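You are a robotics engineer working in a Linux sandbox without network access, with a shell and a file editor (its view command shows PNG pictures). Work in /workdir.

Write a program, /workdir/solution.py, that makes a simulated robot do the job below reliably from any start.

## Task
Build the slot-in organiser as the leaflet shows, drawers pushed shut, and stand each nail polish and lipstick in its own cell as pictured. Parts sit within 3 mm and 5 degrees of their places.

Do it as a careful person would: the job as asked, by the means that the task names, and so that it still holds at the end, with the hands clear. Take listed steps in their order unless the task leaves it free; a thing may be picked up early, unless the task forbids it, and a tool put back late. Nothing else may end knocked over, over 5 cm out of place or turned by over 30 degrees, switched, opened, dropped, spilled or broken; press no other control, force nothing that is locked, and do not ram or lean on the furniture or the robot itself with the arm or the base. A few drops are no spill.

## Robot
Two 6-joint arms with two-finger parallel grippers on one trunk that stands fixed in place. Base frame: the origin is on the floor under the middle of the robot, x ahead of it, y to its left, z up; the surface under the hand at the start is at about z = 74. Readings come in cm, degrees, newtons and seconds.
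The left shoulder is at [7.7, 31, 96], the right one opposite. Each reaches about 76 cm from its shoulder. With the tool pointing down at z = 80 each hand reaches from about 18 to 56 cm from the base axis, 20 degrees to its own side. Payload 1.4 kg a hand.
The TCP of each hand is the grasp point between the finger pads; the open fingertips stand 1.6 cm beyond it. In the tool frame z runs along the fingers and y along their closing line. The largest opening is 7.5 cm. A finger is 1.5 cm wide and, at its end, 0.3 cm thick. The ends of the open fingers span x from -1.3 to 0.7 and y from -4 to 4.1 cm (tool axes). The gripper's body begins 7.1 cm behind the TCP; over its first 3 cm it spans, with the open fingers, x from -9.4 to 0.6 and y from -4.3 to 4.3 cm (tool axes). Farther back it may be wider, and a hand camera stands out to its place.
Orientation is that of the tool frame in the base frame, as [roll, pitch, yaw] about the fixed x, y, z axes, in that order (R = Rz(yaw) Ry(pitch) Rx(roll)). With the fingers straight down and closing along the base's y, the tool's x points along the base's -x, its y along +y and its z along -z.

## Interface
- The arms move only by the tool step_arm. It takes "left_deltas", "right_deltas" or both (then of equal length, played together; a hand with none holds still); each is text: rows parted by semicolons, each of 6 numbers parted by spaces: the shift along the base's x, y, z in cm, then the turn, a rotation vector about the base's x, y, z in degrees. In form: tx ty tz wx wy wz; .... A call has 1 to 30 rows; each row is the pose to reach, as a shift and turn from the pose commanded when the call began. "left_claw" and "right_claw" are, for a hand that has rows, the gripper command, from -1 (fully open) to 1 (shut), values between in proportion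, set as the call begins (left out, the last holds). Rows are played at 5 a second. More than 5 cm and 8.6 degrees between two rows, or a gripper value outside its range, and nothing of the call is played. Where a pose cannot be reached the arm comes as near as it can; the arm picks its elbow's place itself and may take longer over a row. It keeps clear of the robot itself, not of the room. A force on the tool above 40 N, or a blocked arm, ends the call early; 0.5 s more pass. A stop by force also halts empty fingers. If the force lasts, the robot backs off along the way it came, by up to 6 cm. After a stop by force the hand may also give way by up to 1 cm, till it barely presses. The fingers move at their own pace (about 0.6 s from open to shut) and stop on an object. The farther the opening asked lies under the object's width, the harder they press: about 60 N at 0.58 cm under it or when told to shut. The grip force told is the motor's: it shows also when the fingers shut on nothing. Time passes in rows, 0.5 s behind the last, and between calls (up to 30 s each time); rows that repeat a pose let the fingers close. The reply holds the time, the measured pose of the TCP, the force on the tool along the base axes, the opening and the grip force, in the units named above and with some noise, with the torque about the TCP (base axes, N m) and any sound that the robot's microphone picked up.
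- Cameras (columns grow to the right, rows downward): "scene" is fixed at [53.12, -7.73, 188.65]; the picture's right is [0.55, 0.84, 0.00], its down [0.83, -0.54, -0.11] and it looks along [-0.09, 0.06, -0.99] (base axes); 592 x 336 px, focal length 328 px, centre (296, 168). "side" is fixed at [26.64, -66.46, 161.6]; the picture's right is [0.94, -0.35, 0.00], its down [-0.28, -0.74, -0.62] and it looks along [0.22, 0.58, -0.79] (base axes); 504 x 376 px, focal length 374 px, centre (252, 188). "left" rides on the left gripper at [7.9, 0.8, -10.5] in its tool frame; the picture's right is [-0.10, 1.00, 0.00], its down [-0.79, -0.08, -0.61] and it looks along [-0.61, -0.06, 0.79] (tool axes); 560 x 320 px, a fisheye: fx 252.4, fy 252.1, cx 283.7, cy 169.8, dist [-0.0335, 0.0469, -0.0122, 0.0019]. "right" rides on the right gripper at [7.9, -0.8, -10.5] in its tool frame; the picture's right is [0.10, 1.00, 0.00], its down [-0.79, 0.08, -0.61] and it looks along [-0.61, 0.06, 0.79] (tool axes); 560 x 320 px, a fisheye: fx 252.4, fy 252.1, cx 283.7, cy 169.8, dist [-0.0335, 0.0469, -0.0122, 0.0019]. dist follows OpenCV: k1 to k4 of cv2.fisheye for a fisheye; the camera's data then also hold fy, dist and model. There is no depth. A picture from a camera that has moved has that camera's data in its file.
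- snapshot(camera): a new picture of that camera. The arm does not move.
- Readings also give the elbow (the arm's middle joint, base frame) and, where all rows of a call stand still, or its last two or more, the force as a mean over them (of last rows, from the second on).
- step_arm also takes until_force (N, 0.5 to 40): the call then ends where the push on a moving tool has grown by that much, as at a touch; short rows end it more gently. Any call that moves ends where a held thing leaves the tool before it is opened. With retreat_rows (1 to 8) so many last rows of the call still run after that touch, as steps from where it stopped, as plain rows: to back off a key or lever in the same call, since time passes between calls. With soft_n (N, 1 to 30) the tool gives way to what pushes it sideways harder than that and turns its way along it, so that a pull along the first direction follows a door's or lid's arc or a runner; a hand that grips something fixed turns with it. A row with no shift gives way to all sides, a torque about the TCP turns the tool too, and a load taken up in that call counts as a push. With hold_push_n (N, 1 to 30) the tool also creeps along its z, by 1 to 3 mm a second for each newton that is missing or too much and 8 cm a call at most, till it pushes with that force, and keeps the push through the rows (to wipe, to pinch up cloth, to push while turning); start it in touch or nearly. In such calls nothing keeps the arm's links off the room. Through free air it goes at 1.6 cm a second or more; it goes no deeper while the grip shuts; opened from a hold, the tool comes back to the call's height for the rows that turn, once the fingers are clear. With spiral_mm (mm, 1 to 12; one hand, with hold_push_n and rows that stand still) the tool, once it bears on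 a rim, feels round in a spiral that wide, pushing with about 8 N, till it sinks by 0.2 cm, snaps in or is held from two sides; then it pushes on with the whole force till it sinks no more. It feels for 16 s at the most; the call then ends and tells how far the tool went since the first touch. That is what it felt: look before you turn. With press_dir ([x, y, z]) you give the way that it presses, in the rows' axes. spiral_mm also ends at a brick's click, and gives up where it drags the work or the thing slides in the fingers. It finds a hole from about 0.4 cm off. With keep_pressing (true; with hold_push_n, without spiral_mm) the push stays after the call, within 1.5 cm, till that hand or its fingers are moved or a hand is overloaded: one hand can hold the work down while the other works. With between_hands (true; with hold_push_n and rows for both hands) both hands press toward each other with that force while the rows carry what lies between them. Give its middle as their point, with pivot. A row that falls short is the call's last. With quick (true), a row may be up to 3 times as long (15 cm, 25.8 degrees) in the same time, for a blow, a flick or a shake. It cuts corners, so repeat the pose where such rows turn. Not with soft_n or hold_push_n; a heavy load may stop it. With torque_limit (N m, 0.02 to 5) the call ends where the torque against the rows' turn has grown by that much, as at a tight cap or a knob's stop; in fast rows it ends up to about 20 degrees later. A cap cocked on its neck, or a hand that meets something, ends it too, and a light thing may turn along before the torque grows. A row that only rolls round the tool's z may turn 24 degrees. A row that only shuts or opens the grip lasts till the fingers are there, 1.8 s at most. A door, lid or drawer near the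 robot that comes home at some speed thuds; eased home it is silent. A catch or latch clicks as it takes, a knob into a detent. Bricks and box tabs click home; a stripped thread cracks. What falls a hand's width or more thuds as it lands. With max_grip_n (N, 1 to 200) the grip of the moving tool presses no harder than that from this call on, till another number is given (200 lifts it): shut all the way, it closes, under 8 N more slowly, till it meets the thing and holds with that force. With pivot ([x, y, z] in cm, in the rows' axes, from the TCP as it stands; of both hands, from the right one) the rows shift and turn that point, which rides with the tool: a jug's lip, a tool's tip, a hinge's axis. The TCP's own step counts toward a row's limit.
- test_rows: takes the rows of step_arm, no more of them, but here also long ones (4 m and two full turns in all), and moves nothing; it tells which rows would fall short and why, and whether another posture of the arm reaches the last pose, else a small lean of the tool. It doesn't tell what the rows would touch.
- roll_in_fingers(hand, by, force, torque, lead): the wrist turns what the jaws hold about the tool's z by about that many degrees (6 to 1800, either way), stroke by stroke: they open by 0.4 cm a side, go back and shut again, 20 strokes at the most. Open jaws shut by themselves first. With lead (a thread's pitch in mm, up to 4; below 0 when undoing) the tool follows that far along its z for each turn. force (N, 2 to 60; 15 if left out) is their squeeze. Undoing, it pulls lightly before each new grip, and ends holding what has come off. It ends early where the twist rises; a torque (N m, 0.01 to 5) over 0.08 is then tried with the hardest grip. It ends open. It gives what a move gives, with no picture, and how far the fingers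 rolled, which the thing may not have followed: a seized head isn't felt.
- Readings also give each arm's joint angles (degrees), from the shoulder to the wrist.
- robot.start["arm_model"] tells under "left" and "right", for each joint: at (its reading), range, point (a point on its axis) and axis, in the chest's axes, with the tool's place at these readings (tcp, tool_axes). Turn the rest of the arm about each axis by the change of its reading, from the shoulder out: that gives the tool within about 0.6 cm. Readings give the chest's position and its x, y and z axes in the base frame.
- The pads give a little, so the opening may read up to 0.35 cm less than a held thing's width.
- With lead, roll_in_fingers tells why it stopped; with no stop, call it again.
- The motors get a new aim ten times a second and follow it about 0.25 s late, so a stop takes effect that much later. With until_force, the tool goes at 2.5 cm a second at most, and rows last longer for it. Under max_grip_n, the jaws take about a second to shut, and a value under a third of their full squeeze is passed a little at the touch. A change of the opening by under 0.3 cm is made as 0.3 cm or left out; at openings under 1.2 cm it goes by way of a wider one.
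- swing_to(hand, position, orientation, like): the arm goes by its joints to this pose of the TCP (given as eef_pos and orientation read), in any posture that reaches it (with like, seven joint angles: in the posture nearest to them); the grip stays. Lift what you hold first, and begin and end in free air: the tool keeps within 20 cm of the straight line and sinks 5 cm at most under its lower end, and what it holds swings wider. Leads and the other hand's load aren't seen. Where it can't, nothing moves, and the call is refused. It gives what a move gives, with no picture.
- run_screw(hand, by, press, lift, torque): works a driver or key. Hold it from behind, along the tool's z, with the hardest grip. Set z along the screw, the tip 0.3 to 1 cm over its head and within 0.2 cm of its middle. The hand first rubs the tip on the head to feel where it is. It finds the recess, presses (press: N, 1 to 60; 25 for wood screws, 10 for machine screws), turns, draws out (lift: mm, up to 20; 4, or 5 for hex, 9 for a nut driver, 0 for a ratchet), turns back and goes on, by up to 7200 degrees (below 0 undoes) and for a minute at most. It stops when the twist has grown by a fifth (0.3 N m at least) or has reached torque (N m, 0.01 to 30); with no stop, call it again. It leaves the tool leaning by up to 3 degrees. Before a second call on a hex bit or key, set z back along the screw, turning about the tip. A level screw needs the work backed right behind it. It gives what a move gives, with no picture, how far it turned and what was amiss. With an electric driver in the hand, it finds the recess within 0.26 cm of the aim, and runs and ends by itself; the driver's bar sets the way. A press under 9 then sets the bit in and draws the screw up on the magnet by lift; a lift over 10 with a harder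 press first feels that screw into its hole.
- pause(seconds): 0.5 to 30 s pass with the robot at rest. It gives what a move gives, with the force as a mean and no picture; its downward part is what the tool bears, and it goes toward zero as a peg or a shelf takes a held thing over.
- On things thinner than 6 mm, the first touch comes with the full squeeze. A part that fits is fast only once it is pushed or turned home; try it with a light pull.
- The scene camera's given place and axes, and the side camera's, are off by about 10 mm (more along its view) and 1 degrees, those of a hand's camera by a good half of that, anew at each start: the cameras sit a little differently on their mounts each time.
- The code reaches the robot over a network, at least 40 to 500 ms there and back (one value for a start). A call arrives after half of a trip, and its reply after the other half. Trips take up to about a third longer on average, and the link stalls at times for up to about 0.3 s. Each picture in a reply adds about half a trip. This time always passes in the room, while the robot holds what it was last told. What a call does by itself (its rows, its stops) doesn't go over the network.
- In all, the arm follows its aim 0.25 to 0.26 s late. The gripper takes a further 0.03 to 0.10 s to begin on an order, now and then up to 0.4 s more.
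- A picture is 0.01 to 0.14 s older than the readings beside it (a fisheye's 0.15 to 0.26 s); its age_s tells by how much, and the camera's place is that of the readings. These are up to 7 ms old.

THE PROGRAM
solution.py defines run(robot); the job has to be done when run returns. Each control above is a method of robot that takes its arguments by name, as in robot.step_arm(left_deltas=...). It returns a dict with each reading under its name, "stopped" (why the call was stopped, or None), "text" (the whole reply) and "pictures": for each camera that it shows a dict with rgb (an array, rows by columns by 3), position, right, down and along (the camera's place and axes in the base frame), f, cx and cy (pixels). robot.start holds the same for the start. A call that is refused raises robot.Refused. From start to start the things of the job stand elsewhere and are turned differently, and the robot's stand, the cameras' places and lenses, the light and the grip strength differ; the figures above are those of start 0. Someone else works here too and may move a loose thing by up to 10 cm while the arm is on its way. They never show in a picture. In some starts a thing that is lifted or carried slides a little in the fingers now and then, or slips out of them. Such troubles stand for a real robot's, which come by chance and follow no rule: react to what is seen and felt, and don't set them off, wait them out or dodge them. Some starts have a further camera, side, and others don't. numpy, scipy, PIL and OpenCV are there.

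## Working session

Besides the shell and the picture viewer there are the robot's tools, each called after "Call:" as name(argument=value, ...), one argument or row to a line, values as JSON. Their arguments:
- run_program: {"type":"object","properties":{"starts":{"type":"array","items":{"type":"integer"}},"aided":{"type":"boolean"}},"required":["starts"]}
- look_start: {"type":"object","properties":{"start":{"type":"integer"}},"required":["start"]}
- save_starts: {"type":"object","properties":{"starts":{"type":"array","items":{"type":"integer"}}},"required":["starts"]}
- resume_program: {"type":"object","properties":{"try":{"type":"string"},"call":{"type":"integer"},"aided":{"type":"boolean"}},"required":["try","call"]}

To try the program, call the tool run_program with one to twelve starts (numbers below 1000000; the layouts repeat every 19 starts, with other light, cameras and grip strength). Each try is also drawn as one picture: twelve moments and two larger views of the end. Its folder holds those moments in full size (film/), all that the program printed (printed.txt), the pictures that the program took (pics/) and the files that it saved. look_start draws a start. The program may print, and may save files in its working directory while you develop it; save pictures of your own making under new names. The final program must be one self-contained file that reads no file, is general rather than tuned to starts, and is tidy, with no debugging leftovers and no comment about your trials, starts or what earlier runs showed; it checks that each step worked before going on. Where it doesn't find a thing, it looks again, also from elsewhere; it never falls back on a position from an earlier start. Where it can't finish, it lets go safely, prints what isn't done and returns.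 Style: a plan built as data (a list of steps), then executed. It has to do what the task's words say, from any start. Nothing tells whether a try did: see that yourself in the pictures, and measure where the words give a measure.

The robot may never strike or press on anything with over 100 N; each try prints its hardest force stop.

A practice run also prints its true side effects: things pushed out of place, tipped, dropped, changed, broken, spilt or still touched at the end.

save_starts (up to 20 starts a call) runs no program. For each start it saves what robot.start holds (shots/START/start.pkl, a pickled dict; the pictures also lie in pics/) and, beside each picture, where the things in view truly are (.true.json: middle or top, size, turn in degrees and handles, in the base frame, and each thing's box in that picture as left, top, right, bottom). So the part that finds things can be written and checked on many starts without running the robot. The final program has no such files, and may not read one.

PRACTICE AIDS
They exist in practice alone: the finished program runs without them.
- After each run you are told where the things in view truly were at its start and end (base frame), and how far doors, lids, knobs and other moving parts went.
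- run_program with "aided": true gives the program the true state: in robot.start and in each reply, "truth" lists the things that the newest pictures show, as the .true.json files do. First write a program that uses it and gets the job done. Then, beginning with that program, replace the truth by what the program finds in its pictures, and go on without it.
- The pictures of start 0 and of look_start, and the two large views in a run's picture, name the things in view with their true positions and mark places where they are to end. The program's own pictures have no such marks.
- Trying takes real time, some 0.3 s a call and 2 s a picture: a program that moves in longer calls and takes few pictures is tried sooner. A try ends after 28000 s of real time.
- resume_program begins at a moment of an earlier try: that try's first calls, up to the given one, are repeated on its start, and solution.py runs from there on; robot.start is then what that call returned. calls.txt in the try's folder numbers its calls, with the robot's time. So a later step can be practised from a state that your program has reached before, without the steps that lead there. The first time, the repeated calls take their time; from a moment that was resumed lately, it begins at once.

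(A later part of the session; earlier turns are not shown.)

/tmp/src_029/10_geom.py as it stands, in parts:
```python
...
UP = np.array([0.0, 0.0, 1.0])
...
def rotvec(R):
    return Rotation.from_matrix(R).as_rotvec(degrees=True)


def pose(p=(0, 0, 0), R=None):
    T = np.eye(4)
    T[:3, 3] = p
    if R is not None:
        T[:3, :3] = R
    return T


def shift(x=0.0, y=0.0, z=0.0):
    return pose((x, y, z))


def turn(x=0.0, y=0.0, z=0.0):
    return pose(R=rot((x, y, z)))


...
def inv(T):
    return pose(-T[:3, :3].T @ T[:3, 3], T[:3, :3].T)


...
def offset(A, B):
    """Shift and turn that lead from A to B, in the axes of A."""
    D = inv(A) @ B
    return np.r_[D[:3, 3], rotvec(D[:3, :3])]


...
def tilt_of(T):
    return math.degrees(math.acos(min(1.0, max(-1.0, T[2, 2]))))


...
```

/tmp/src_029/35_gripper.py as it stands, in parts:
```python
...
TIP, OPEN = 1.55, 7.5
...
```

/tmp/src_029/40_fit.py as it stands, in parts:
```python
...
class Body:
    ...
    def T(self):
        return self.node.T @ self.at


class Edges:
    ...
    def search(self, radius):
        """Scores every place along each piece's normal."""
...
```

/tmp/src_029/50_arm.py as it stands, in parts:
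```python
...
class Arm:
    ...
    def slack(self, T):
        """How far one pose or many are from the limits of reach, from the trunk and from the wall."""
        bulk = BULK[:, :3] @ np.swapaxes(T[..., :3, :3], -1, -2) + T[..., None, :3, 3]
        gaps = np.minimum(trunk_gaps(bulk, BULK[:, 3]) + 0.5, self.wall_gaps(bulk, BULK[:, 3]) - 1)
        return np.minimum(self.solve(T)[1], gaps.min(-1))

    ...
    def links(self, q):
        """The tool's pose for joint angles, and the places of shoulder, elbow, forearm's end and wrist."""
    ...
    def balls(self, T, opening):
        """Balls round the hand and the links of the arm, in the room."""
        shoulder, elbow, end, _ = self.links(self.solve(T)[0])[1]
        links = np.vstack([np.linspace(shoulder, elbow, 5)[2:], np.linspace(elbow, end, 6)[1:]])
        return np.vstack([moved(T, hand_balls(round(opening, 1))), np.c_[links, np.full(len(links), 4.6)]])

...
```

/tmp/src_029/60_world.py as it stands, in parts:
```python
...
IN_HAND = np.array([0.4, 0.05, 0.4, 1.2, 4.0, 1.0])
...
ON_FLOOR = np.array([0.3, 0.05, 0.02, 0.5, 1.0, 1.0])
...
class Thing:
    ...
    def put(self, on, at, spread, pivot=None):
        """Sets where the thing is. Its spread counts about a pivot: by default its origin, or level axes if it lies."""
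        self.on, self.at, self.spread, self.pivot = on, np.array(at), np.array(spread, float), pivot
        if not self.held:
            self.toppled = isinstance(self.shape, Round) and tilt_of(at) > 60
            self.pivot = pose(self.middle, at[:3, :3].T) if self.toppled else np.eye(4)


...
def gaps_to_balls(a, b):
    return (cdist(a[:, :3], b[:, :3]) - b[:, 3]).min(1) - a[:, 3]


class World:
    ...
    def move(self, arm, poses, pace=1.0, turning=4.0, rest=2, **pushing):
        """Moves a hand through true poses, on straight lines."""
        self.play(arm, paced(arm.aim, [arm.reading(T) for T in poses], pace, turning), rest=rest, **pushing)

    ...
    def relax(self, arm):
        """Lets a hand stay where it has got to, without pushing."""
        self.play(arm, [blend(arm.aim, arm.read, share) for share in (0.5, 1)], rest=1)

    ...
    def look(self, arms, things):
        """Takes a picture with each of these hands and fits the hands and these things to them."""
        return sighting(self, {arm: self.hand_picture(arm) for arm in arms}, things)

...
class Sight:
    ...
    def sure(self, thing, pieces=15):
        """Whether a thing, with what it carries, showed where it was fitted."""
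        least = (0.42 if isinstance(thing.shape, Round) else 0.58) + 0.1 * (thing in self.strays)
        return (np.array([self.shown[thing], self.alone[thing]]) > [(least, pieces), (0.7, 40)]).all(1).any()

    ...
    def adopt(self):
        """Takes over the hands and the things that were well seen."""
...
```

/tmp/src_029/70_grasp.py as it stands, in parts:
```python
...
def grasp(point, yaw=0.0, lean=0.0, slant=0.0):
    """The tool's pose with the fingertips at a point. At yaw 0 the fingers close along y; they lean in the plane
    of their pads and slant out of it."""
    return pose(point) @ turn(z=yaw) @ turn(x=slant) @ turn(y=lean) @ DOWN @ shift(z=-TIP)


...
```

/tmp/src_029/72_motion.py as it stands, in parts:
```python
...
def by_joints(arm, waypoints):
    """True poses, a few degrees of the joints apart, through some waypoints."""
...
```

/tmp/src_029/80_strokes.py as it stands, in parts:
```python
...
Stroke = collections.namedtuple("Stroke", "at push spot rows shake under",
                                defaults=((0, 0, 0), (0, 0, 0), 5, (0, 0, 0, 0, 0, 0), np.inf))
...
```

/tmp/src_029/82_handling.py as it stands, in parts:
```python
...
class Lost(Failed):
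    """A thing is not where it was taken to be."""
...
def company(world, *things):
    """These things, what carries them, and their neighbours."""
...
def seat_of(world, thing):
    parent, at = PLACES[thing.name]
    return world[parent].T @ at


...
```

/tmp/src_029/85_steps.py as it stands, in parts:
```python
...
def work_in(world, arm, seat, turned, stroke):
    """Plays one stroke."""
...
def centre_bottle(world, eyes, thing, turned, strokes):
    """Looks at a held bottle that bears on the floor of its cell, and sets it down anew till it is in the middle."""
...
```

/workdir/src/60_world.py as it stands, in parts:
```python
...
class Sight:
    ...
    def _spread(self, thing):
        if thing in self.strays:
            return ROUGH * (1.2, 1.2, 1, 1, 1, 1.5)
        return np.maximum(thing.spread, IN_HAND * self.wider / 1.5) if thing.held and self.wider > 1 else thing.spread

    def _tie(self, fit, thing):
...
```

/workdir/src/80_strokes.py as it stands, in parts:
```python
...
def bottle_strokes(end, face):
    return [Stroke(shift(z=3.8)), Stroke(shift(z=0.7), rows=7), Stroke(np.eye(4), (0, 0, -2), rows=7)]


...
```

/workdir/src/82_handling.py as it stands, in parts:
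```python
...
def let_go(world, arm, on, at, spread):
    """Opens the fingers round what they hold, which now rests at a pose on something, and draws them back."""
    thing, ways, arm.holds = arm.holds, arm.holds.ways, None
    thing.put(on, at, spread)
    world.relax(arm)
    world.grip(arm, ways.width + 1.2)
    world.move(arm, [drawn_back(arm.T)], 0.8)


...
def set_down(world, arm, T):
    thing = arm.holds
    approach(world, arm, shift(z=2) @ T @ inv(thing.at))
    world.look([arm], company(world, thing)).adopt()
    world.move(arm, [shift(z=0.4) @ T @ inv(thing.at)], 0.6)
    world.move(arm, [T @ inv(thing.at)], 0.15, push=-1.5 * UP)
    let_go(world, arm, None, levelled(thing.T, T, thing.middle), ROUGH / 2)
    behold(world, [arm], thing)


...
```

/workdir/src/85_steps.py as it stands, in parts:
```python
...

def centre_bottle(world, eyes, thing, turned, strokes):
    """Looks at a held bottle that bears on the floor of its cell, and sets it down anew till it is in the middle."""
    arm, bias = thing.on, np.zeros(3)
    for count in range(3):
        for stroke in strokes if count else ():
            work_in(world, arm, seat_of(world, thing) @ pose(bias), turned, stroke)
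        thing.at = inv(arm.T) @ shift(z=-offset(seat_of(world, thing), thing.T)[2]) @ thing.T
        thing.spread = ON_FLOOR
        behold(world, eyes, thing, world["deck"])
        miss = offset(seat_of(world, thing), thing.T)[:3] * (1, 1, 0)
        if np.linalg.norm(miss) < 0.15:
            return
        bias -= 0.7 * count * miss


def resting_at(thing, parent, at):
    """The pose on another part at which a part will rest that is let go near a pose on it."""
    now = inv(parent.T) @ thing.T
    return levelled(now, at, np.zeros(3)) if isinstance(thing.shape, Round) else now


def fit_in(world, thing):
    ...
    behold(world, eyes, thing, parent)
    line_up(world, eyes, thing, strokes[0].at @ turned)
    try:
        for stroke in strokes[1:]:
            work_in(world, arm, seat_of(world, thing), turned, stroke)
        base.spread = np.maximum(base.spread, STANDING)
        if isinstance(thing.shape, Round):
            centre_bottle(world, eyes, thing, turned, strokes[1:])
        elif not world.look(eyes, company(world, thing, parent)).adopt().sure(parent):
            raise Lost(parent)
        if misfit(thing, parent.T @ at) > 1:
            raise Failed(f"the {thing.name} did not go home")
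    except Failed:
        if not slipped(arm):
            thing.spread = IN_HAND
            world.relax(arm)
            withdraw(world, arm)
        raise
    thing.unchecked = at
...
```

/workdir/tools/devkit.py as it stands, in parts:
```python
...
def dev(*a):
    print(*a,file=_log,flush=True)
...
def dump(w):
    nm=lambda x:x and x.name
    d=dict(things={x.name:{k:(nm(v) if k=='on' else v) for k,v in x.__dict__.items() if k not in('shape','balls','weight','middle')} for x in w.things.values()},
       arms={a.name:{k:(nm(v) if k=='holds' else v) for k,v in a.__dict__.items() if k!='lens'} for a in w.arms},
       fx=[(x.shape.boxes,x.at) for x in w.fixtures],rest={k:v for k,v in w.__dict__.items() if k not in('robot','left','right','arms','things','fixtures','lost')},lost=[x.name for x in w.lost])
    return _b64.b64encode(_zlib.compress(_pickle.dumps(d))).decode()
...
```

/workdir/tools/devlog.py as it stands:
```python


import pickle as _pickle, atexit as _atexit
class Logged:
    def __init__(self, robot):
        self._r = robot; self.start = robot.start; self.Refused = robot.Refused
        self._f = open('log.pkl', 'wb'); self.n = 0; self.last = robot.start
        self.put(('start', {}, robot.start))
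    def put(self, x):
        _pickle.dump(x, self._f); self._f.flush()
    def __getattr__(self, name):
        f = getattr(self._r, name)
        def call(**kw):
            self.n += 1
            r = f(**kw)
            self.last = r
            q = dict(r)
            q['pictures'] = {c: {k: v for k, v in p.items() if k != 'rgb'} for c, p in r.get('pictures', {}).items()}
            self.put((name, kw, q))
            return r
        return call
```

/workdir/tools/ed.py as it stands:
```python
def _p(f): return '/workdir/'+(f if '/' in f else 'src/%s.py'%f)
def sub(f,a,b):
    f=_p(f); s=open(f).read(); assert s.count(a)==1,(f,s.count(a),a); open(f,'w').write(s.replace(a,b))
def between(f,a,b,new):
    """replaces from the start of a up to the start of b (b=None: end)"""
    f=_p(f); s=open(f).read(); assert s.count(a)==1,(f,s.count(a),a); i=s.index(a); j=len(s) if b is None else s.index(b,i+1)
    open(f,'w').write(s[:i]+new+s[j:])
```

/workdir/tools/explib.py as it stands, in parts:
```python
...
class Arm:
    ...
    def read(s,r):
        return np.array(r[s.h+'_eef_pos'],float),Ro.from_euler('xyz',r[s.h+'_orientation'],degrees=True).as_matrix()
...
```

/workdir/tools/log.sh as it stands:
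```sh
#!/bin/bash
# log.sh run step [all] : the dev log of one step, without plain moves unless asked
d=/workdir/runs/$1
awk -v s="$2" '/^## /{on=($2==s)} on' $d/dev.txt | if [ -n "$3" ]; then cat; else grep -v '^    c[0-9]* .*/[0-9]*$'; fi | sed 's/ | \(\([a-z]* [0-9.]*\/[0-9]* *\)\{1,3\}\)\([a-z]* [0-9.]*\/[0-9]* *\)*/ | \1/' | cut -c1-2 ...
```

View /workdir/v/a.png

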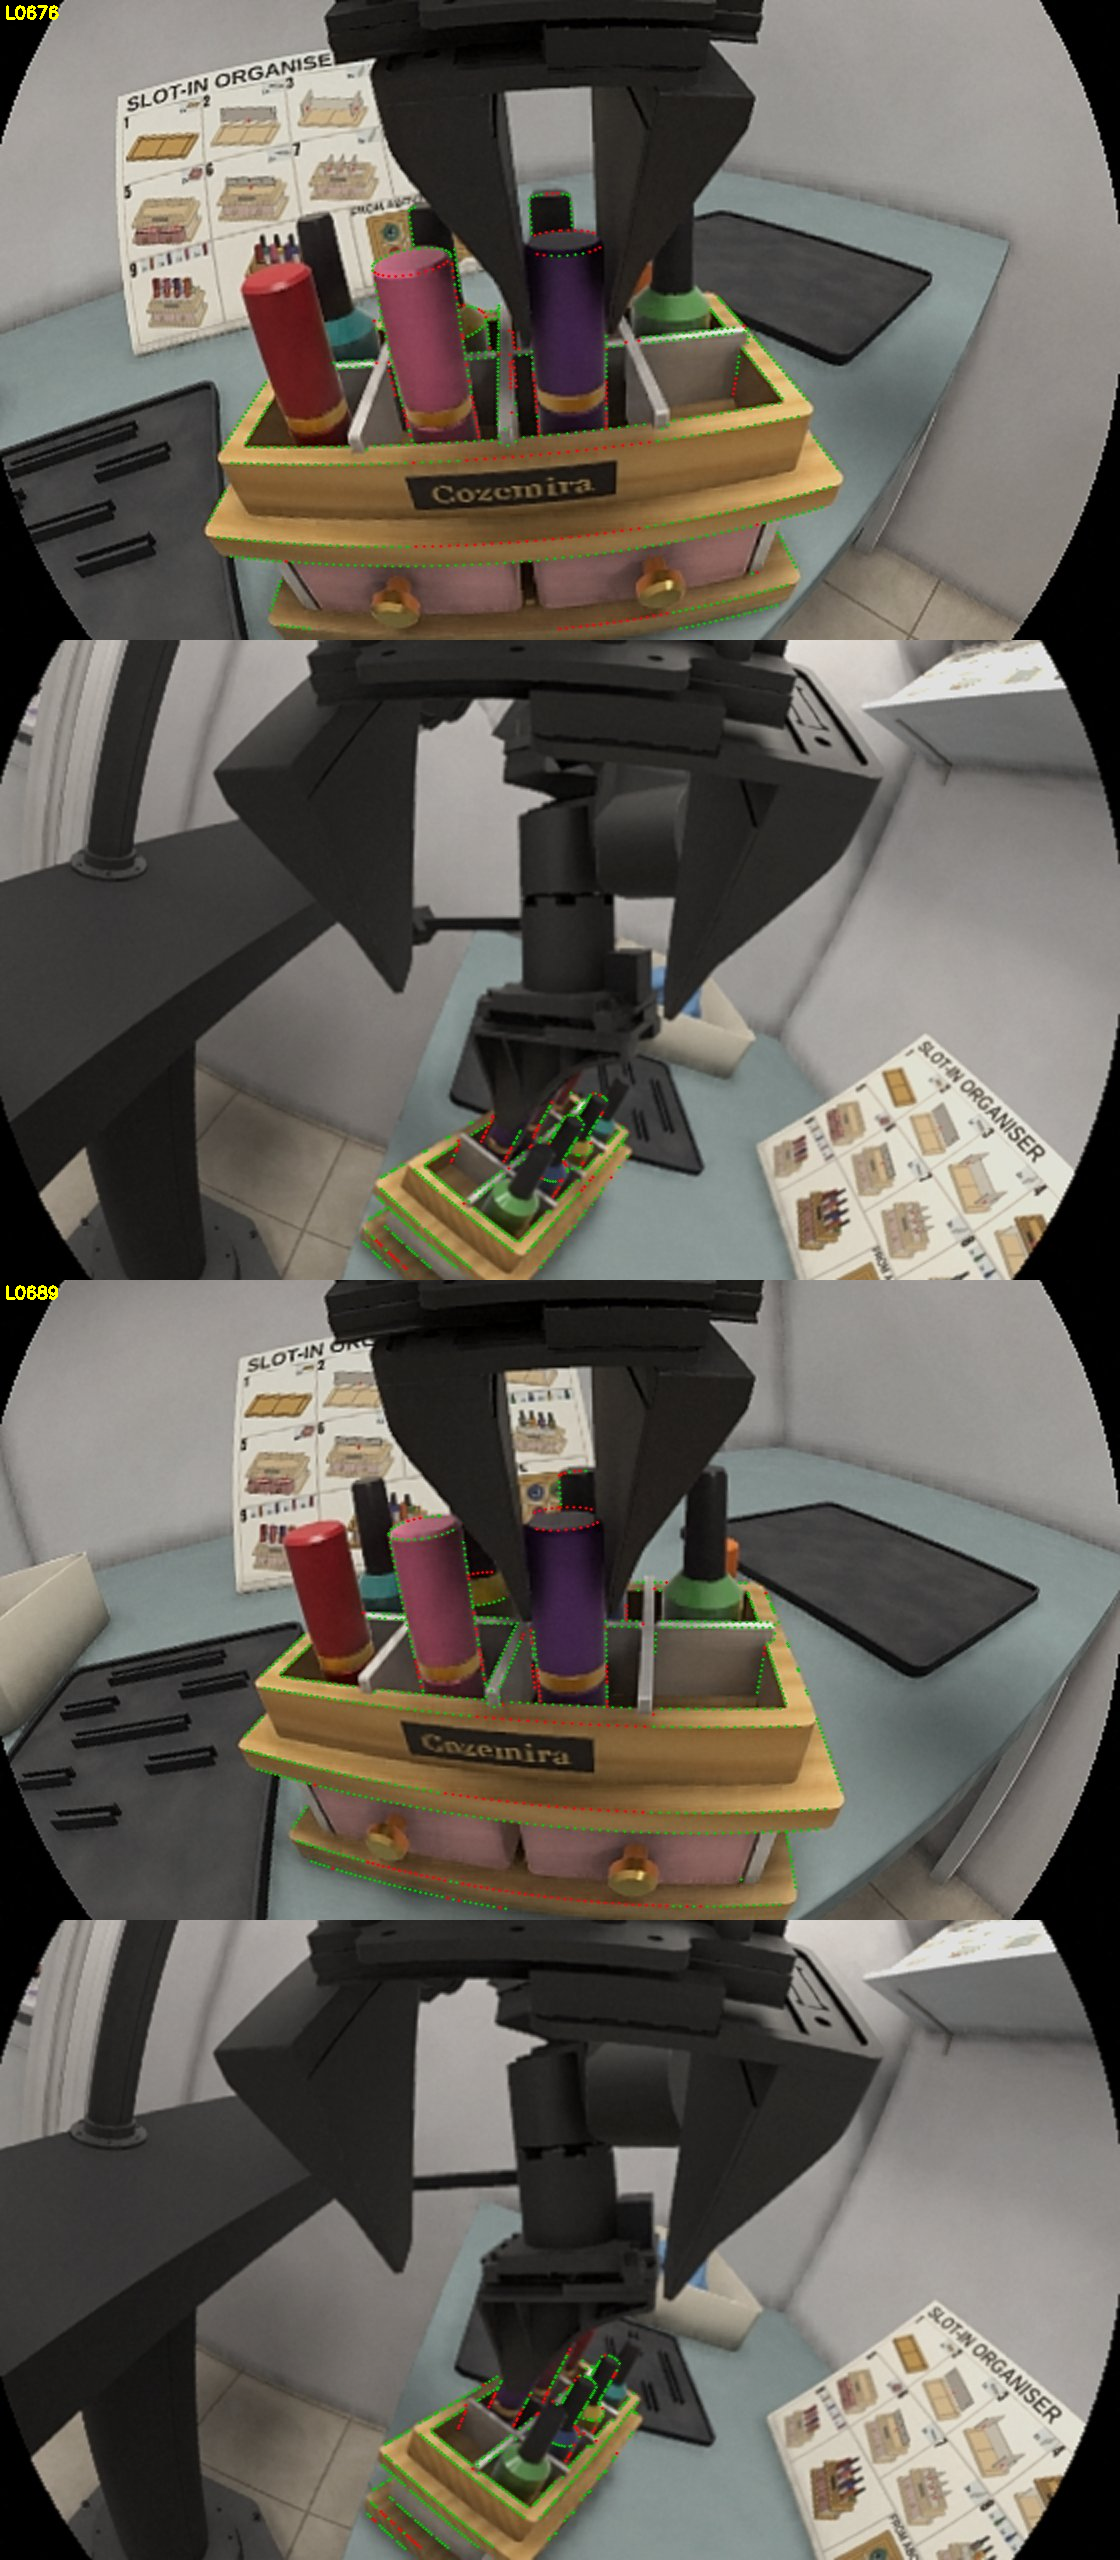

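```bash
cd /workdir; cat > /tmp/bot.py <<'EOF'
import re,glob,sys,numpy as np
rows=[];S=[]
num=lambda s:np.array(s.split(),float)
for D in sorted(glob.glob('/workdir/runs/%s_start*'%sys.argv[1])):
    lines=open(D+'/dev.txt').read().split('\n'); name=None; e=None; held=None; prev=None
    for l in lines:
        if l.startswith('## '):
            p=l.split(); name=p[3][:3]+p[4][:3] if len(p)>5 and p[4] in('polish','lipstick') else None; held=None
        if not name: continue
        if 'stroke spot' in l and 'want [0.00 0.00 0.00]' in l: S.append(num(re.findall(r'\[(.*?)\]',l)[0]))
        if 'truth' in l:
            a=re.search(name+r' err\[(.*?)\]',l); b=re.search(r'dec err\[(.*?)\] yaw (\S+)/',l)
            if a and b:
                y=np.radians(float(b[2])); d=num(a[1])-num(b[1]); e=np.array([np.cos(y)*d[0]+np.sin(y)*d[1],-np.sin(y)*d[0]+np.cos(y)*d[1]])
            else: e=None
        if 'misfit' in l:
            m=num(re.search(r'\[(.*?)\]',l)[1])
            if held is None: held=(m,e)
            elif held!=0:
                if e is not None and held[1] is not None and np.abs(e).max()<1: rows.append(np.r_[held[0][:2],held[1],m[:2],e,held[0][3:5]])
                held=0
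R=np.array(rows); np.set_printoptions(precision=2,suppress=True,linewidth=150)
print(len(R),'held miss, held err, after miss, after err, tilt'); print(R.mean(0)); print(R.std(0))
print('est change',(R[:,4:6]-R[:,:2]).mean(0),(R[:,4:6]-R[:,:2]).std(0))
S=np.array(S); print('touch-down',len(S),S.mean(0),S.std(0))
print(R[np.argsort(-np.abs(R[:,4:6]).max(1))[:12]])
EOF
python3 /tmp/bot.py 029; grep -n "misfit" -A4 tools/devkit.py | head -20
```

```text
49 held miss, held err, after miss, after err, tilt
[-0.05 -0.01  0.02 -0.02  0.07  0.    0.01 -0.02 -0.02  0.3 ]
[0.12 0.1  0.07 0.09 0.15 0.14 0.06 0.07 0.37 0.49]
est change [0.12 0.01] [0.12 0.07]
touch-down 246 [ 0.08 -0.2  -0.01] [0.16 0.11 0.09]
[[ 0.22 -0.08 -0.08 -0.07  0.41 -0.12 -0.12  0.02 -0.6  -0.7 ]
 [-0.37 -0.36 -0.04 -0.   -0.34 -0.37 -0.05 -0.02  0.2   0.9 ]
 [ 0.23  0.01 -0.1  -0.02  0.31 -0.1  -0.04 -0.06 -0.5  -0.6 ]
 [-0.02  0.05  0.12  0.12  0.29  0.08  0.05  0.04  0.5   0.7 ]
 [-0.08  0.13  0.07  0.06  0.19  0.28  0.06  0.05  0.7   0.9 ]
 [ 0.23  0.05  0.1   0.21  0.27  0.08  0.02  0.19  0.6  -0.5 ]
 [ 0.21 -0.06 -0.04  0.18  0.27 -0.07 -0.04  0.11 -0.5  -0.2 ]
 [ 0.03  0.04  0.07  0.03  0.21  0.25  0.04 -0.03  0.4   0.7 ]
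 [ 0.04  0.11  0.03  0.01  0.15  0.23  0.07 -0.09  0.4   0.7 ]
 [ 0.01 -0.12 -0.09  0.05 -0.22 -0.18 -0.07 -0.06 -0.    0.4 ]
 [-0.05  0.08  0.07 -0.13 -0.21  0.05  0.1  -0.08  0.1  -0.1 ]
 [ 0.04 -0.12 -0.09 -0.03  0.15 -0.2  -0.12 -0.02 -0.5  -0.4 ]]
81:_misfit0=misfit
82:def misfit(thing,T):
83:    r=_misfit0(thing,T); dev('   misfit %.2f'%r,f(offset(T,thing.T))); return r
84-_learn0=Arm.learn
85-def _learn(self,true,cov):
86-    far=apart(self.seen_at,self.read); e=self.error(self.read); _learn0(self,true,cov)
87-    print(self.name[0],*np.r_[far,self.solve(self.read)[0],self.errors[-1],self.errors[-1]-e].round(2),file=_errs,flush=True)
```

```bash
cd /workdir; cat > /tmp/e2.py <<'EOF'
exec(open('/workdir/tools/ed.py').read())
between('85_steps','def centre_bottle','def resting_at','''def centre_bottle(world, eyes, thing, turned, strokes):
    """Looks at a held bottle that stands on the floor of its cell, and sets it down anew till it is in the middle."""
    arm, bias = thing.on, np.zeros(3)
    for count in range(4):
        for stroke in strokes if count else ():
            work_in(world, arm, seat_of(world, thing) @ pose(bias), turned, stroke)
        world.relax(arm)
        felt = offset(seat_of(world, thing), thing.T)[:3]
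        thing.at, thing.spread = inv(arm.T) @ shift(z=-felt[2]) @ thing.T, ON_FLOOR
        if not world.look(eyes, company(world, thing, world["deck"])).adopt().sure(world["deck"]):
            raise Lost(world["deck"])
        if np.linalg.norm(offset(seat_of(world, thing), thing.T)[:2]) < 0.14 + 0.02 * count:
            return
        bias -= 0.7 * felt * (1, 1, 0)


''')
sub('85_steps','''        elif not world.look(eyes, company(world, thing, parent)).adopt().sure(parent):
            raise Lost(parent)
''','''        elif world.look(eyes, company(world, thing, parent)).adopt().sure(parent):
            world.relax(arm)
        else:
            raise Lost(parent)
''')
sub('82_handling','''    thing.put(on, at, spread)
    world.relax(arm)
''','''    thing.put(on, at, spread)
''')
sub('82_handling','''0.15, push=-1.5 * UP)
''','''0.15, push=-1.5 * UP)
    world.relax(arm)
''')
sub('80_strokes','Stroke(np.eye(4), (0, 0, -2), rows=7)]','Stroke(np.eye(4), (0, 0, -1.3), rows=7)]')
sub('60_world','''        return np.maximum(thing.spread, IN_HAND * self.wider / 1.5) if thing.held and self.wider > 1 else thing.spread
''','''        widest = np.minimum(4 * thing.spread, IN_HAND * self.wider / 1.5)
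        return np.maximum(thing.spread, widest) if thing.held and self.wider > 1 else thing.spread
''')
EOF
python3 /tmp/e2.py; tools/log.sh 029_start42 10 | cut -c1-170 | sed -n '1,75p'
```

```text
## 10 fit_in second drawer 0
  L263 0.3s r[-0.46 0.08 0.19 -0.0 -0.0 0.6] | secdra 0.56/180 tra 0.80/20 blupol 0.84/52 
     truth secdra err[0.16 -0.01 -0.77] yaw 155.0/154 tilt 0.1/12
FAILED the second drawer is not where it was
== f10_0 call 263 cpu 60
## 10 fit_in second drawer 1
  find second drawer 1.23 [42.5 -24.8 74.0] yaw 67 tilt 0
  L266 0.1s r[0.00 -0.01 0.08 -0.0 0.1 -0.0] | secdra 0.64/114
     truth secdra err[0.01 0.06 -0.77] yaw 154.2/154 tilt 0.1/12
  L266w 0.2s r[-0.66 -0.00 0.01 0.9 8.8 0.4] | secdra 0.96/130
     truth secdra err[-0.64 0.29 -0.78] yaw 155.0/154 tilt 0.1/12
  L266 0.1s r[-0.02 -0.01 0.08 -0.0 0.1 -0.0] | secdra 0.65/113
     truth secdra err[0.05 0.05 -0.79] yaw 154.3/154 tilt 0.0/12
  L266w 0.2s r[-1.06 0.11 0.11 0.8 8.6 0.1] | secdra 0.96/130
     truth secdra err[-0.18 0.19 -0.80] yaw 155.3/154 tilt 0.1/12
  facing second drawer 155 0.80
  facing second drawer -115 -0.20
  facing second drawer -25 -0.20
  facing second drawer 65 0.70
  L268 0.5s r[0.05 -0.01 -0.05 -0.5 -3.7 0.2] | secdra 0.65/164 tra 0.60/27 blupol 0.75/50 
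     truth secdra err[0.27 -0.12 -0.76] yaw 156.1/154 tilt 0.1/12
  L268w 0.4s r[0.72 0.06 -0.30 -0.7 -8.7 1.2] | secdra 0.62/155 tra 0.88/35 blupol 0.76/55 
     truth secdra err[0.13 0.05 -0.77] yaw 155.3/154 tilt 0.1/12
  L271 0.3s r[0.05 0.07 0.23 -0.1 -0.0 -0.4] | secdra 0.53/203 tra 0.55/23 yelpol 0.27/10 
     truth secdra err[0.15 0.05 -0.76] yaw 155.2/154 tilt 0.1/12
FAILED the second drawer is not where it was
== f10_1 call 271 cpu 62
## 10 fit_in second drawer 2
  find second drawer 1.23 [42.4 -24.6 74.0] yaw 67 tilt 0
  L274 0.1s r[0.00 -0.01 0.10 -0.0 0.1 0.0] | secdra 0.64/114
     truth secdra err[-0.07 0.19 -0.77] yaw 154.7/154 tilt 0.1/12
  L274w 0.2s r[-0.86 0.08 0.06 1.2 9.8 0.6] | secdra 0.96/131
     truth secdra err[-0.66 0.42 -0.77] yaw 155.1/154 tilt 0.2/12
  L274 0.1s r[-0.03 -0.00 0.11 -0.0 0.1 -0.0] | secdra 0.63/114
     truth secdra err[-0.04 0.18 -0.79] yaw 154.9/154 tilt 0.0/12
  L274w 0.2s r[-1.24 0.16 0.16 1.1 9.6 0.0] | secdra 0.96/131
     truth secdra err[-0.26 0.33 -0.80] yaw 155.7/154 tilt 0.1/12
  facing second drawer 155 0.80
  facing second drawer -115 -0.20
  facing second drawer -25 -0.20
  facing second drawer 65 0.80
  L276 0.5s r[0.37 0.08 -0.01 -0.2 -5.9 -0.3] | yelpol 0.84/45 secdra 0.69/96 tra 0.57/49 
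     truth yelpol err[0.36 0.01 -0.04] yaw -0.0/-90 tilt 0.2/0 secdra err[1.02 -1.09 -0.77] yaw 65.8/154 tilt 0.1/12
  L279 0.2s r[0.27 -0.08 -0.01 0.1 -1.6 0.3] | yelpol 0.92/54 secdra 0.60/141 tra 0.87/44 
     truth yelpol err[0.44 -0.03 -0.01] yaw -0.0/-90 tilt 0.2/0 secdra err[1.12 -1.08 -0.75] yaw 65.9/154 tilt 0.1/12
  L284 0.2s r[0.09 -0.30 0.05 -0.9 -1.8 -0.2] | yelpol 0.99/61 tra 0.53/51 grepol 0.88/79 grip[-0.31 -0.05 -0.03 -0.5 3.5 -0.0]
     truth yelpol err[0.34 0.29 -0.04] yaw -59.6/-120 tilt 1.3/1
  L290 0.2s r[-0.07 0.00 0.09 0.0 -0.1 0.2] | yelpol 0.94/64 tra 0.68/50 grepol 0.93/67 
     truth yelpol err[0.48 0.22 -0.07] yaw -60.0/-120 tilt 0.0/0
  L292 0.4s r[-0.21 -0.04 0.25 0.7 -0.5 0.7] | blupol 0.89/42 secdra 0.46/66 tra 0.78/62 
     truth blupol err[0.44 -0.06 -0.08] yaw -0.0/-109 tilt 0.4/0 secdra err[0.62 -0.42 -0.75] yaw 71.0/154 tilt 0.1/12
  L295 0.4s r[-0.06 -0.06 0.04 -0.0 -0.1 -0.1] | blupol 0.78/61 secdra 0.51/63 tra 0.82/46 
     truth blupol err[0.44 -0.09 -0.09] yaw -0.0/-109 tilt 0.4/0 secdra err[0.56 -0.32 -0.75] yaw 73.1/154 tilt 0.1/12
  L301 0.1s r[-0.58 0.24 0.18 -0.3 0.5 -0.2] | blupol 0.90/51 tra 1.00/17 teapol 0.86/33  grip[-0.04 -0.01 -0.17 -0.3 2.8 0.0]
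     truth blupol err[0.72 0.05 -0.23] yaw -120.0/70 tilt 2.7/0
  L307 0.2s r[0.02 0.11 0.05 0.4 -0.1 -0.0] | blupol 0.85/61 tra 0.97/20 teapol 0.87/53
     truth blupol err[0.84 0.01 -0.08] yaw -120.3/70 tilt 0.0/0
  L309 0.3s r[0.15 0.50 -0.59 0.0 -0.6 0.3] | secdra 0.81/174 tra 0.77/76 grepol 0.81/59
     truth secdra err[0.63 -1.00 -0.77] yaw 64.4/154 tilt 0.1/12
  L311 0.1s r[-0.05 -0.09 0.07 -0.3 0.0 -0.1] | secdra 0.80/228 tra 0.75/62 grepol 0.85/74
     truth secdra err[0.69 -1.07 -0.76] yaw 64.3/154 tilt 0.1/12
  L319 0.4s r[-0.40 0.00 0.55 -0.1 -0.5 0.2] l[-0.28 0.50 -0.27 -0.9 0.3 -0.4] | secdra 0.92/238 bas 0.84/98 bacpan 0.80/12 grip[-0.21 -0.02 1.36 0.2 -2.2 -0.2]
     truth secdra err[-0.72 0.32 -0.10] yaw -92.8/-4 tilt 1.4/2 bas err[-0.06 -0.33 -0.01] yaw -91.7/-93 tilt 0.1/0
  L322 0.3s r[0.03 0.01 -0.09 0.1 0.2 -0.2] l[-0.02 -0.02 -0.01 -0.0 0.1 -0.0] | secdra 0.93/235 bas 0.76/109 bacpan 0.74/12 grip[0.01 0.00 0.01 0.0 -0.1 -0.1]
     truth secdra err[-0.75 0.27 -0.09] yaw -91.4/-2 tilt 0.2/0 bas err[-0.08 -0.33 -0.02] yaw -91.7/-93 tilt 0.1/0
   stroke spot [-0.34 -8.59 0.62] want [-0.35 -8.55 0.60] rot [8.5 0.2 -0.2] want [9.0 0.0 0.0]
   stroke spot [-0.45 -8.58 -0.09] want [-0.35 -8.50 0.05] rot [8.8 0.4 -0.1] want [9.0 0.0 0.0]
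   stroke spot [-0.27 -8.59 -0.15] want [-0.33 -8.66 -0.05] rot [0.3 0.1 5.2] want [0.0 0.0 5.0]
   stroke spot [-0.26 -7.87 -0.11] want [-0.33 -8.01 -0.05] rot [0.1 0.1 5.2] want [0.0 0.0 5.0]
   stroke spot [0.04 -7.47 -0.11] want [0.15 -7.65 -0.05] rot [0.2 0.3 5.2] want [0.0 0.0 5.0]
   stroke spot [0.08 -7.13 -0.08] want [0.10 -7.30 -0.05] rot [0.1 0.3 0.1] want [0.0 0.0 0.0]
   stroke spot [-0.03 -5.77 -0.10] want [0.00 -6.00 0.00] rot [0.2 0.2 -0.0] want [0.0 0.0 0.0]
   stroke spot [-0.05 -4.05 -0.10] want [0.00 -3.20 0.00] rot [-1.4 0.3 -0.9] want [0.0 0.0 0.0]
  L332 0.3s r[0.14 0.11 0.00 -0.2 0.1 -0.1] l[0.01 0.01 -0.01 -0.0 0.0 0.0] | secdra 0.87/82 bas 0.66/75 bacpan 0.73/12 grip[0.01 -0.00 0.04 0.0 0.1 -0.1]
     truth secdra err[-0.71 0.44 -0.05] yaw -92.8/-4 tilt 1.5/1 bas err[-0.01 -0.36 -0.02] yaw -90.9/-92 tilt 0.1/0
```

```bash
cd /workdir; tools/log.sh 029_start42 2 all | cut -c1-170 | sed -n '1,62p'
```

```text
## 2 set_base base 0
    c15 t50 r n15 at[41.5 -13.2 84.1] off[-0.05 -0.02 -0.03 0.0 0.3 0.0] F[-0 -0 0] w7.49/0
  L16 0.4s r[0.06 -0.17 0.73 -1.0 -0.3 0.5] | secdra 0.97/185 tra 0.82/24 yelpol 0.93/67 
     truth secdra err[0.22 -0.43 -0.01] yaw -173.3/-175 tilt 0.0/0
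    c17 t52 r n4 at[41.5 -13.2 84.0] off[-0.04 -0.01 -0.05 -0.2 0.3 0.0] F[1 -0 0] w2.77/0
    c18 t55 r n9 at[41.9 -13.0 80.7] off[-0.07 0.06 -0.10 0.1 0.0 0.2] F[-0 0 -0] w2.77/0
  L19 0.4s r[-0.01 0.05 0.02 0.1 0.0 0.1] | secdra 0.92/212 tra 0.84/25 yelpol 0.95/76 
     truth secdra err[0.25 -0.45 -0.03] yaw -173.4/-175 tilt 0.0/0
    c20 t58 r n8 at[42.0 -13.0 78.9] off[0.04 0.07 0.18 -0.0 -0.1 0.0] F[-0 -1 2] w2.77/0
    c21 t59 r n4 at[42.0 -13.0 78.9] off[0.06 0.09 0.15 0.1 0.0 0.0] F[-1 -0 1] w0.20/57
    c22 t62 r n8 at[42.0 -13.0 80.6] off[-0.07 0.02 -0.14 -0.2 0.4 0.1] F[-0 0 -2] w0.20/57
    c23 t65 r n27 at[42.4 -12.8 90.0] off[0.00 0.00 0.00 0.0 0.0 0.0] F[-0 0 1] w0.00/38 stopped in row 5 (right hand): the held thing left the tool; the commanded pose i
FAILED stopped in row 5 (right hand): the held thing left the tool; the commanded pose is now the measured one
== f2_0 call 23 cpu 19
## 2 set_base base 1
  L24 0.3s l[-0.00 -0.10 0.01 -0.0 0.1 -0.0] | purlip 0.95/35 redlip 0.99/35 pinlip 0.99/32 
     truth purlip err[-6.71 -8.18 0.00] yaw 0.0/93 tilt 0.0/0 redlip err[-0.21 -0.13 0.01] yaw -0.0/93 tilt 0.0/0
    c25 t66 r n2 at[42.3 -12.8 90.1] off[-0.04 0.01 0.01 -0.0 0.1 -0.0] F[2 1 0] w1.21/0
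    c26 t69 r n9 at[42.3 -12.8 91.9] off[-0.03 -0.01 -0.10 -0.1 0.3 0.0] F[0 -0 -0] w1.21/0
  L27 0.3s r[0.06 0.14 -0.01 0.5 -0.1 0.1] | secdra 0.96/102 yelpol 0.97/46 bas 0.98/95 
     truth secdra err[0.15 -0.41 -0.01] yaw 179.4/178 tilt 0.0/0 yelpol err[0.46 -0.30 -0.03] yaw -0.0/-90 tilt 0.1/0
    c28 t72 r n10 at[39.5 -16.1 87.8] off[0.10 -0.00 0.15 -0.1 0.0 -0.0] F[0 0 -1] w1.21/0
    c29 t74 r n2 at[39.5 -16.1 87.8] off[0.06 -0.02 0.17 -0.1 -0.3 -0.2] F[1 -1 -1] w7.45/0
  find second drawer 1.90 [42.7 -13.4 74.0] yaw -1 tilt 0
  L30 0.1s r[0.01 0.04 -0.15 0.0 -0.4 -0.2] | secdra 1.00/120
     truth secdra err[0.22 -0.00 -0.02] yaw 179.4/178 tilt 0.0/0
  L30 0.1s r[0.01 0.06 -0.14 0.0 -0.4 -0.2] | secdra 1.00/120
     truth secdra err[0.22 0.03 -0.01] yaw 179.4/178 tilt 0.0/0
  facing second drawer 179 0.80
  facing second drawer -91 -0.20
  facing second drawer -1 -0.20
  facing second drawer 89 0.00
    c31 t82 r n10 at[42.1 -8.8 84.8] off[-0.09 -0.04 0.10 0.3 -0.0 -0.1] F[-1 -1 -0] w7.45/0
  L32 0.2s r[0.07 0.12 0.02 0.3 0.4 0.2] | secdra 0.91/173 bas 0.91/143 tra 0.95/25 
     truth secdra err[0.19 -0.39 -0.01] yaw 179.4/178 tilt 0.0/0 bas err[0.02 -0.04 -0.00] yaw -116.8/-118 tilt 0.0/0
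    c33 t84 r n4 at[42.2 -8.8 84.7] off[-0.02 -0.03 0.05 0.1 -0.1 -0.0] F[-0 1 1] w2.73/0
    c34 t86 r n10 at[42.5 -9.3 80.8] off[0.03 0.05 0.09 -0.1 -0.2 -0.3] F[0 0 0] w2.73/0
  L35 0.2s r[0.07 0.08 -0.03 -0.2 -0.0 -0.2] | secdra 0.93/201 bas 0.76/33 tra 0.98/24 
     truth secdra err[0.21 -0.44 -0.03] yaw 179.3/178 tilt 0.0/0 bas err[0.03 -0.06 -0.00] yaw -116.8/-118 tilt 0.0/0
    c36 t89 r n8 at[42.7 -9.5 78.8] off[-0.05 -0.08 0.20 0.0 -0.1 0.0] F[1 0 0] w2.77/0
    c37 t91 r n4 at[42.8 -9.4 78.7] off[0.07 -0.01 0.14 0.3 -0.4 0.0] F[-0 1 2] w0.20/57
    c38 t93 r n8 at[42.7 -9.5 80.4] off[-0.11 -0.06 -0.16 -0.3 0.3 -0.0] F[0 1 -2] w0.20/57
    c39 t97 r n29 at[48.2 -27.7 91.8] off[0.00 0.00 0.00 0.0 0.0 0.0] F[2 1 1] w0.00/39 stopped in row 13 (right hand): the held thing left the tool; the commanded pose i
FAILED stopped in row 13 (right hand): the held thing left the tool; the commanded pose is now the measured one
== f2_1 call 39 cpu 26
## 2 set_base base 2
  L40 0.2s l[-0.00 -0.02 0.00 -0.0 0.0 0.0] | purlip 0.95/35 redlip 0.99/35 pinlip 1.00/32 
     truth purlip err[-6.70 -8.19 0.00] yaw 0.0/93 tilt 0.1/0 redlip err[-0.22 -0.12 0.01] yaw -0.0/93 tilt 0.0/0
    c41 t99 r n2 at[48.2 -27.6 91.9] off[-0.01 0.06 0.15 -0.0 0.1 -0.0] F[-1 -0 -0] w1.21/0
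    c42 t101 r n9 at[48.1 -27.6 93.8] off[-0.04 0.03 -0.06 -0.0 0.3 -0.0] F[-0 0 -1] w1.21/0
  L43 0.3s r[-0.21 -0.05 0.22 0.4 -0.0 0.3] | yelpol 1.00/32 grepol 0.93/40 secdra 0.02/75 
     truth yelpol err[0.43 -0.18 -0.02] yaw -0.0/-90 tilt 0.1/0 grepol err[0.56 -0.09 -0.05] yaw -0.0/-20 tilt 0.0/0
  L43w 0.5s r[-0.28 -0.00 0.27 0.5 0.2 0.3] | yelpol 1.00/32 grepol 0.93/40 secdra 0.03/76 
     truth yelpol err[0.43 -0.17 -0.02] yaw -0.0/-90 tilt 0.1/0 grepol err[0.56 -0.08 -0.05] yaw -0.0/-20 tilt 0.0/0
    c44 t105 r n9 at[45.4 -28.3 88.0] off[0.20 0.02 0.02 0.3 -0.3 -0.0] F[2 0 -0] w1.21/0
    c45 t106 r n2 at[45.3 -28.2 88.0] off[0.08 0.06 0.04 0.1 -0.4 0.1] F[-1 0 1] w7.49/0
  find second drawer 1.52 [41.7 -24.7 74.0] yaw 67 tilt 0
  L46 0.0s r[-0.01 0.12 0.02 -0.1 -0.0 0.0] | secdra 0.02/77
     truth secdra err[-4.34 10.30 0.00] yaw -156.5/-90 tilt 0.0/0
  L46w 0.1s r[0.07 1.61 0.46 -1.8 0.1 -0.0] | secdra 0.06/76
     truth secdra err[-4.30 10.63 0.00] yaw -156.7/-90 tilt 0.0/0
  L46 0.1s r[0.01 0.19 0.35 -0.1 -0.2 0.1] | secdra 0.78/182
```

```bash
cd /workdir; cat tools/build.py; cat > exp/ho.py <<'EOF'

def run(robot):
    import pickle
    w=World(robot); rng=np.random.default_rng(1); L,R=w.left,w.right
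    for arm in w.arms: w.move(arm, by_joints(arm, [arm.T, arm.links(np.array([-10.,-10,95,60,90,0]))[0]]), 3.0, 7.0)
    out=[]; n=0
    def row(arm,T): return ' '.join('%.3f'%v for v in np.r_[T[:3,3]-arm.sent[:3,3],rotvec(T[:3,:3]@arm.sent[:3,:3].T)])
    while n<120:
        P=pose((rng.uniform(34,46),rng.uniform(-6,6),rng.uniform(86,96)),Rotation.random(random_state=rng.integers(1e9)).as_matrix())
        A=P@shift(rng.uniform(-3.4,-1),0,1.5)@turn(x=90)@grasp((0,0,-0.4),rng.choice([0,180]),rng.uniform(-40,40))
        B=P@grasp((rng.uniform(1,3),0,1.9),rng.choice([0,180]),rng.uniform(-40,40))
        Bs=[B@shift(z=-d) for d in np.arange(8,-0.1,-0.5)]
        if min(L.slack(A),R.slack(np.array(Bs)).min(),L.slack(A@shift(z=-5)))<1.5: continue
        if max(180-tilt_of(A),180-tilt_of(B))>80: continue
        if gaps_to_balls(L.balls(A,OPEN),R.balls(Bs[0],OPEN)).min()<5: continue
        n+=1
        la=[A@shift(z=-5)]+[A]*len(Bs); rb=[Bs[0]]+Bs
        try: r=robot.test_rows(left_deltas=';'.join(row(L,T) for T in la),right_deltas=';'.join(row(R,T) for T in rb)); t=r['text'] if isinstance(r,dict) else r
        except robot.Refused as e: t='REF '+str(e)
        out.append((A,rb,t))
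        if n<4: print(t[:500])
    pickle.dump(out,open('ho.pkl','wb'))
EOF
python3 tools/build.py /workdir/exp/ho.py
```

```text
"""build.py [experiment.py]: joins src/*.py (and a dev script) into solution.py"""
import sys,glob
s=''.join(open(f).read() for f in sorted(glob.glob('/workdir/src/*.py')))
if len(sys.argv)>1:
    s+='\n\n'+open('/workdir/tools/devlog.py').read()+open('/workdir/tools/devkit.py').read()
    for f in sys.argv[1:]: s+='\n'+open(f).read()
compile(s,'solution.py','exec')
open('/workdir/solution.py','w').write(s); print(len(s.split('\n')),'lines')
2952 lines
```

Call:
run_program(
  starts=[0],
  aided=true,
)

```text
start 0: the program crashed; ended at 3 s after 1 calls; force stops 0; side effects: none; picture: runs/030_start0/film.png
truly, at the start (base frame, cm): organiser base middle [51.7, -5.2, 75.0], turned 14.0 degrees; back panel middle [63.7, 26.5, 77.5], turned -90.0 degrees; side panel middle [59.3, 32.8, 77.5], turned -90.0 degrees; side panel middle [59.3, 20.2, 77.5], turned -90.0 degrees; small drawer middle [47.7, -30.5, 76.7], turned -90.0 degrees; small drawer middle [47.7, -42.5, 76.7], turned -90.0 degrees; top deck middle [60.5, -36.5, 76.2], turned -90.0 degrees; long divider middle [54.9, 26.5, 76.0], turned -90.0 degrees; short divider middle [50.7, 32.5, 76.0], turned -90.0 degrees; short divider middle [50.7, 20.5, 76.0], turned -90.0 degrees; short divider middle [46.5, 26.5, 76.0], turned -90.0 degrees; teal nail polish middle [33.6, -36.9, 78.0], turned 130.0 degrees; yellow nail polish middle [41.2, -21.6, 78.0], turned -24.0 degrees; blue nail polish middle [33.9, -42.9, 78.0], turned -93.0 degrees; green nail polish middle [39.7, -37.6, 78.5], turned -81.0 degrees; red lipstick middle [55.0, 12.0, 77.7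], turned 39.0 degrees
truly, at the end (base frame, cm): organiser base middle [51.7, -5.2, 75.0], turned 14.0 degrees; back panel middle [63.7, 26.5, 77.5], turned -90.0 degrees; side panel middle [59.3, 32.8, 77.5], turned -90.0 degrees; side panel middle [59.3, 20.2, 77.5], turned -90.0 degrees; small drawer middle [47.7, -30.5, 76.7], turned -90.0 degrees; small drawer middle [47.7, -42.5, 76.7], turned -90.0 degrees; top deck middle [60.5, -36.5, 76.2], turned -90.0 degrees; long divider middle [54.9, 26.5, 76.0], turned -90.0 degrees; short divider middle [50.7, 32.5, 76.0], turned -90.0 degrees; short divider middle [50.7, 20.5, 76.0], turned -90.0 degrees; short divider middle [46.5, 26.5, 76.0], turned -90.0 degrees; teal nail polish middle [33.6, -36.9, 78.0], turned 130.0 degrees; yellow nail polish middle [41.2, -21.6, 78.0], turned -24.0 degrees; blue nail polish middle [33.9, -42.9, 78.0], turned -93.0 degrees; green nail polish middle [39.7, -37.6, 78.5], turned -81.0 degrees; red lipstick middle [55.0, 12.0, 77.7], turned 39.0 degrees
Traceback (most recent call last):
  File "solution.py", line 2934, in run
    for arm in w.arms: w.move(arm, by_joints(arm, [arm.T, arm.links(np.array([-10.,-10,95,60,90,0]))[0]]), 3.0, 7.0)
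                       ~~~~~~^^^^^^^^^^^^^^^^^^^^^^^^^^^^^^^^^^^^^^^^^^^^^^^^^^^^^^^^^^^^^^^^^^^^^^^^^^^^^^^^^^^^^^^
  File "solution.py", line 1100, in move
    self.play(arm, paced(arm.aim, [arm.reading(T) for T in poses], pace, turning), rest=rest, **pushing)
    ~~~~~~~~~^^^^^^^^^^^^^^^^^^^^^^^^^^^^^^^^^^^^^^^^^^^^^^^^^^^^^^^^^^^^^^^^^^^^^^^^^^^^^^^^^^^^^^^^^^^
  File "solution.py", line 1078, in play
    self._send(arm, rows[first:first + 30], claw)
    ~~~~~~~~~~^^^^^^^^^^^^^^^^^^^^^^^^^^^^^^^^^^^
  File "solution.py", line 2888, in _send
    extra=[l[:110] for l in r['text'].split('\n') if l and not l.startswith(('time_s','left_','right_','chest','left joints','right joints'))]
                            ~^^^^^^^^
TypeError: 'function' object is not subscriptable
```

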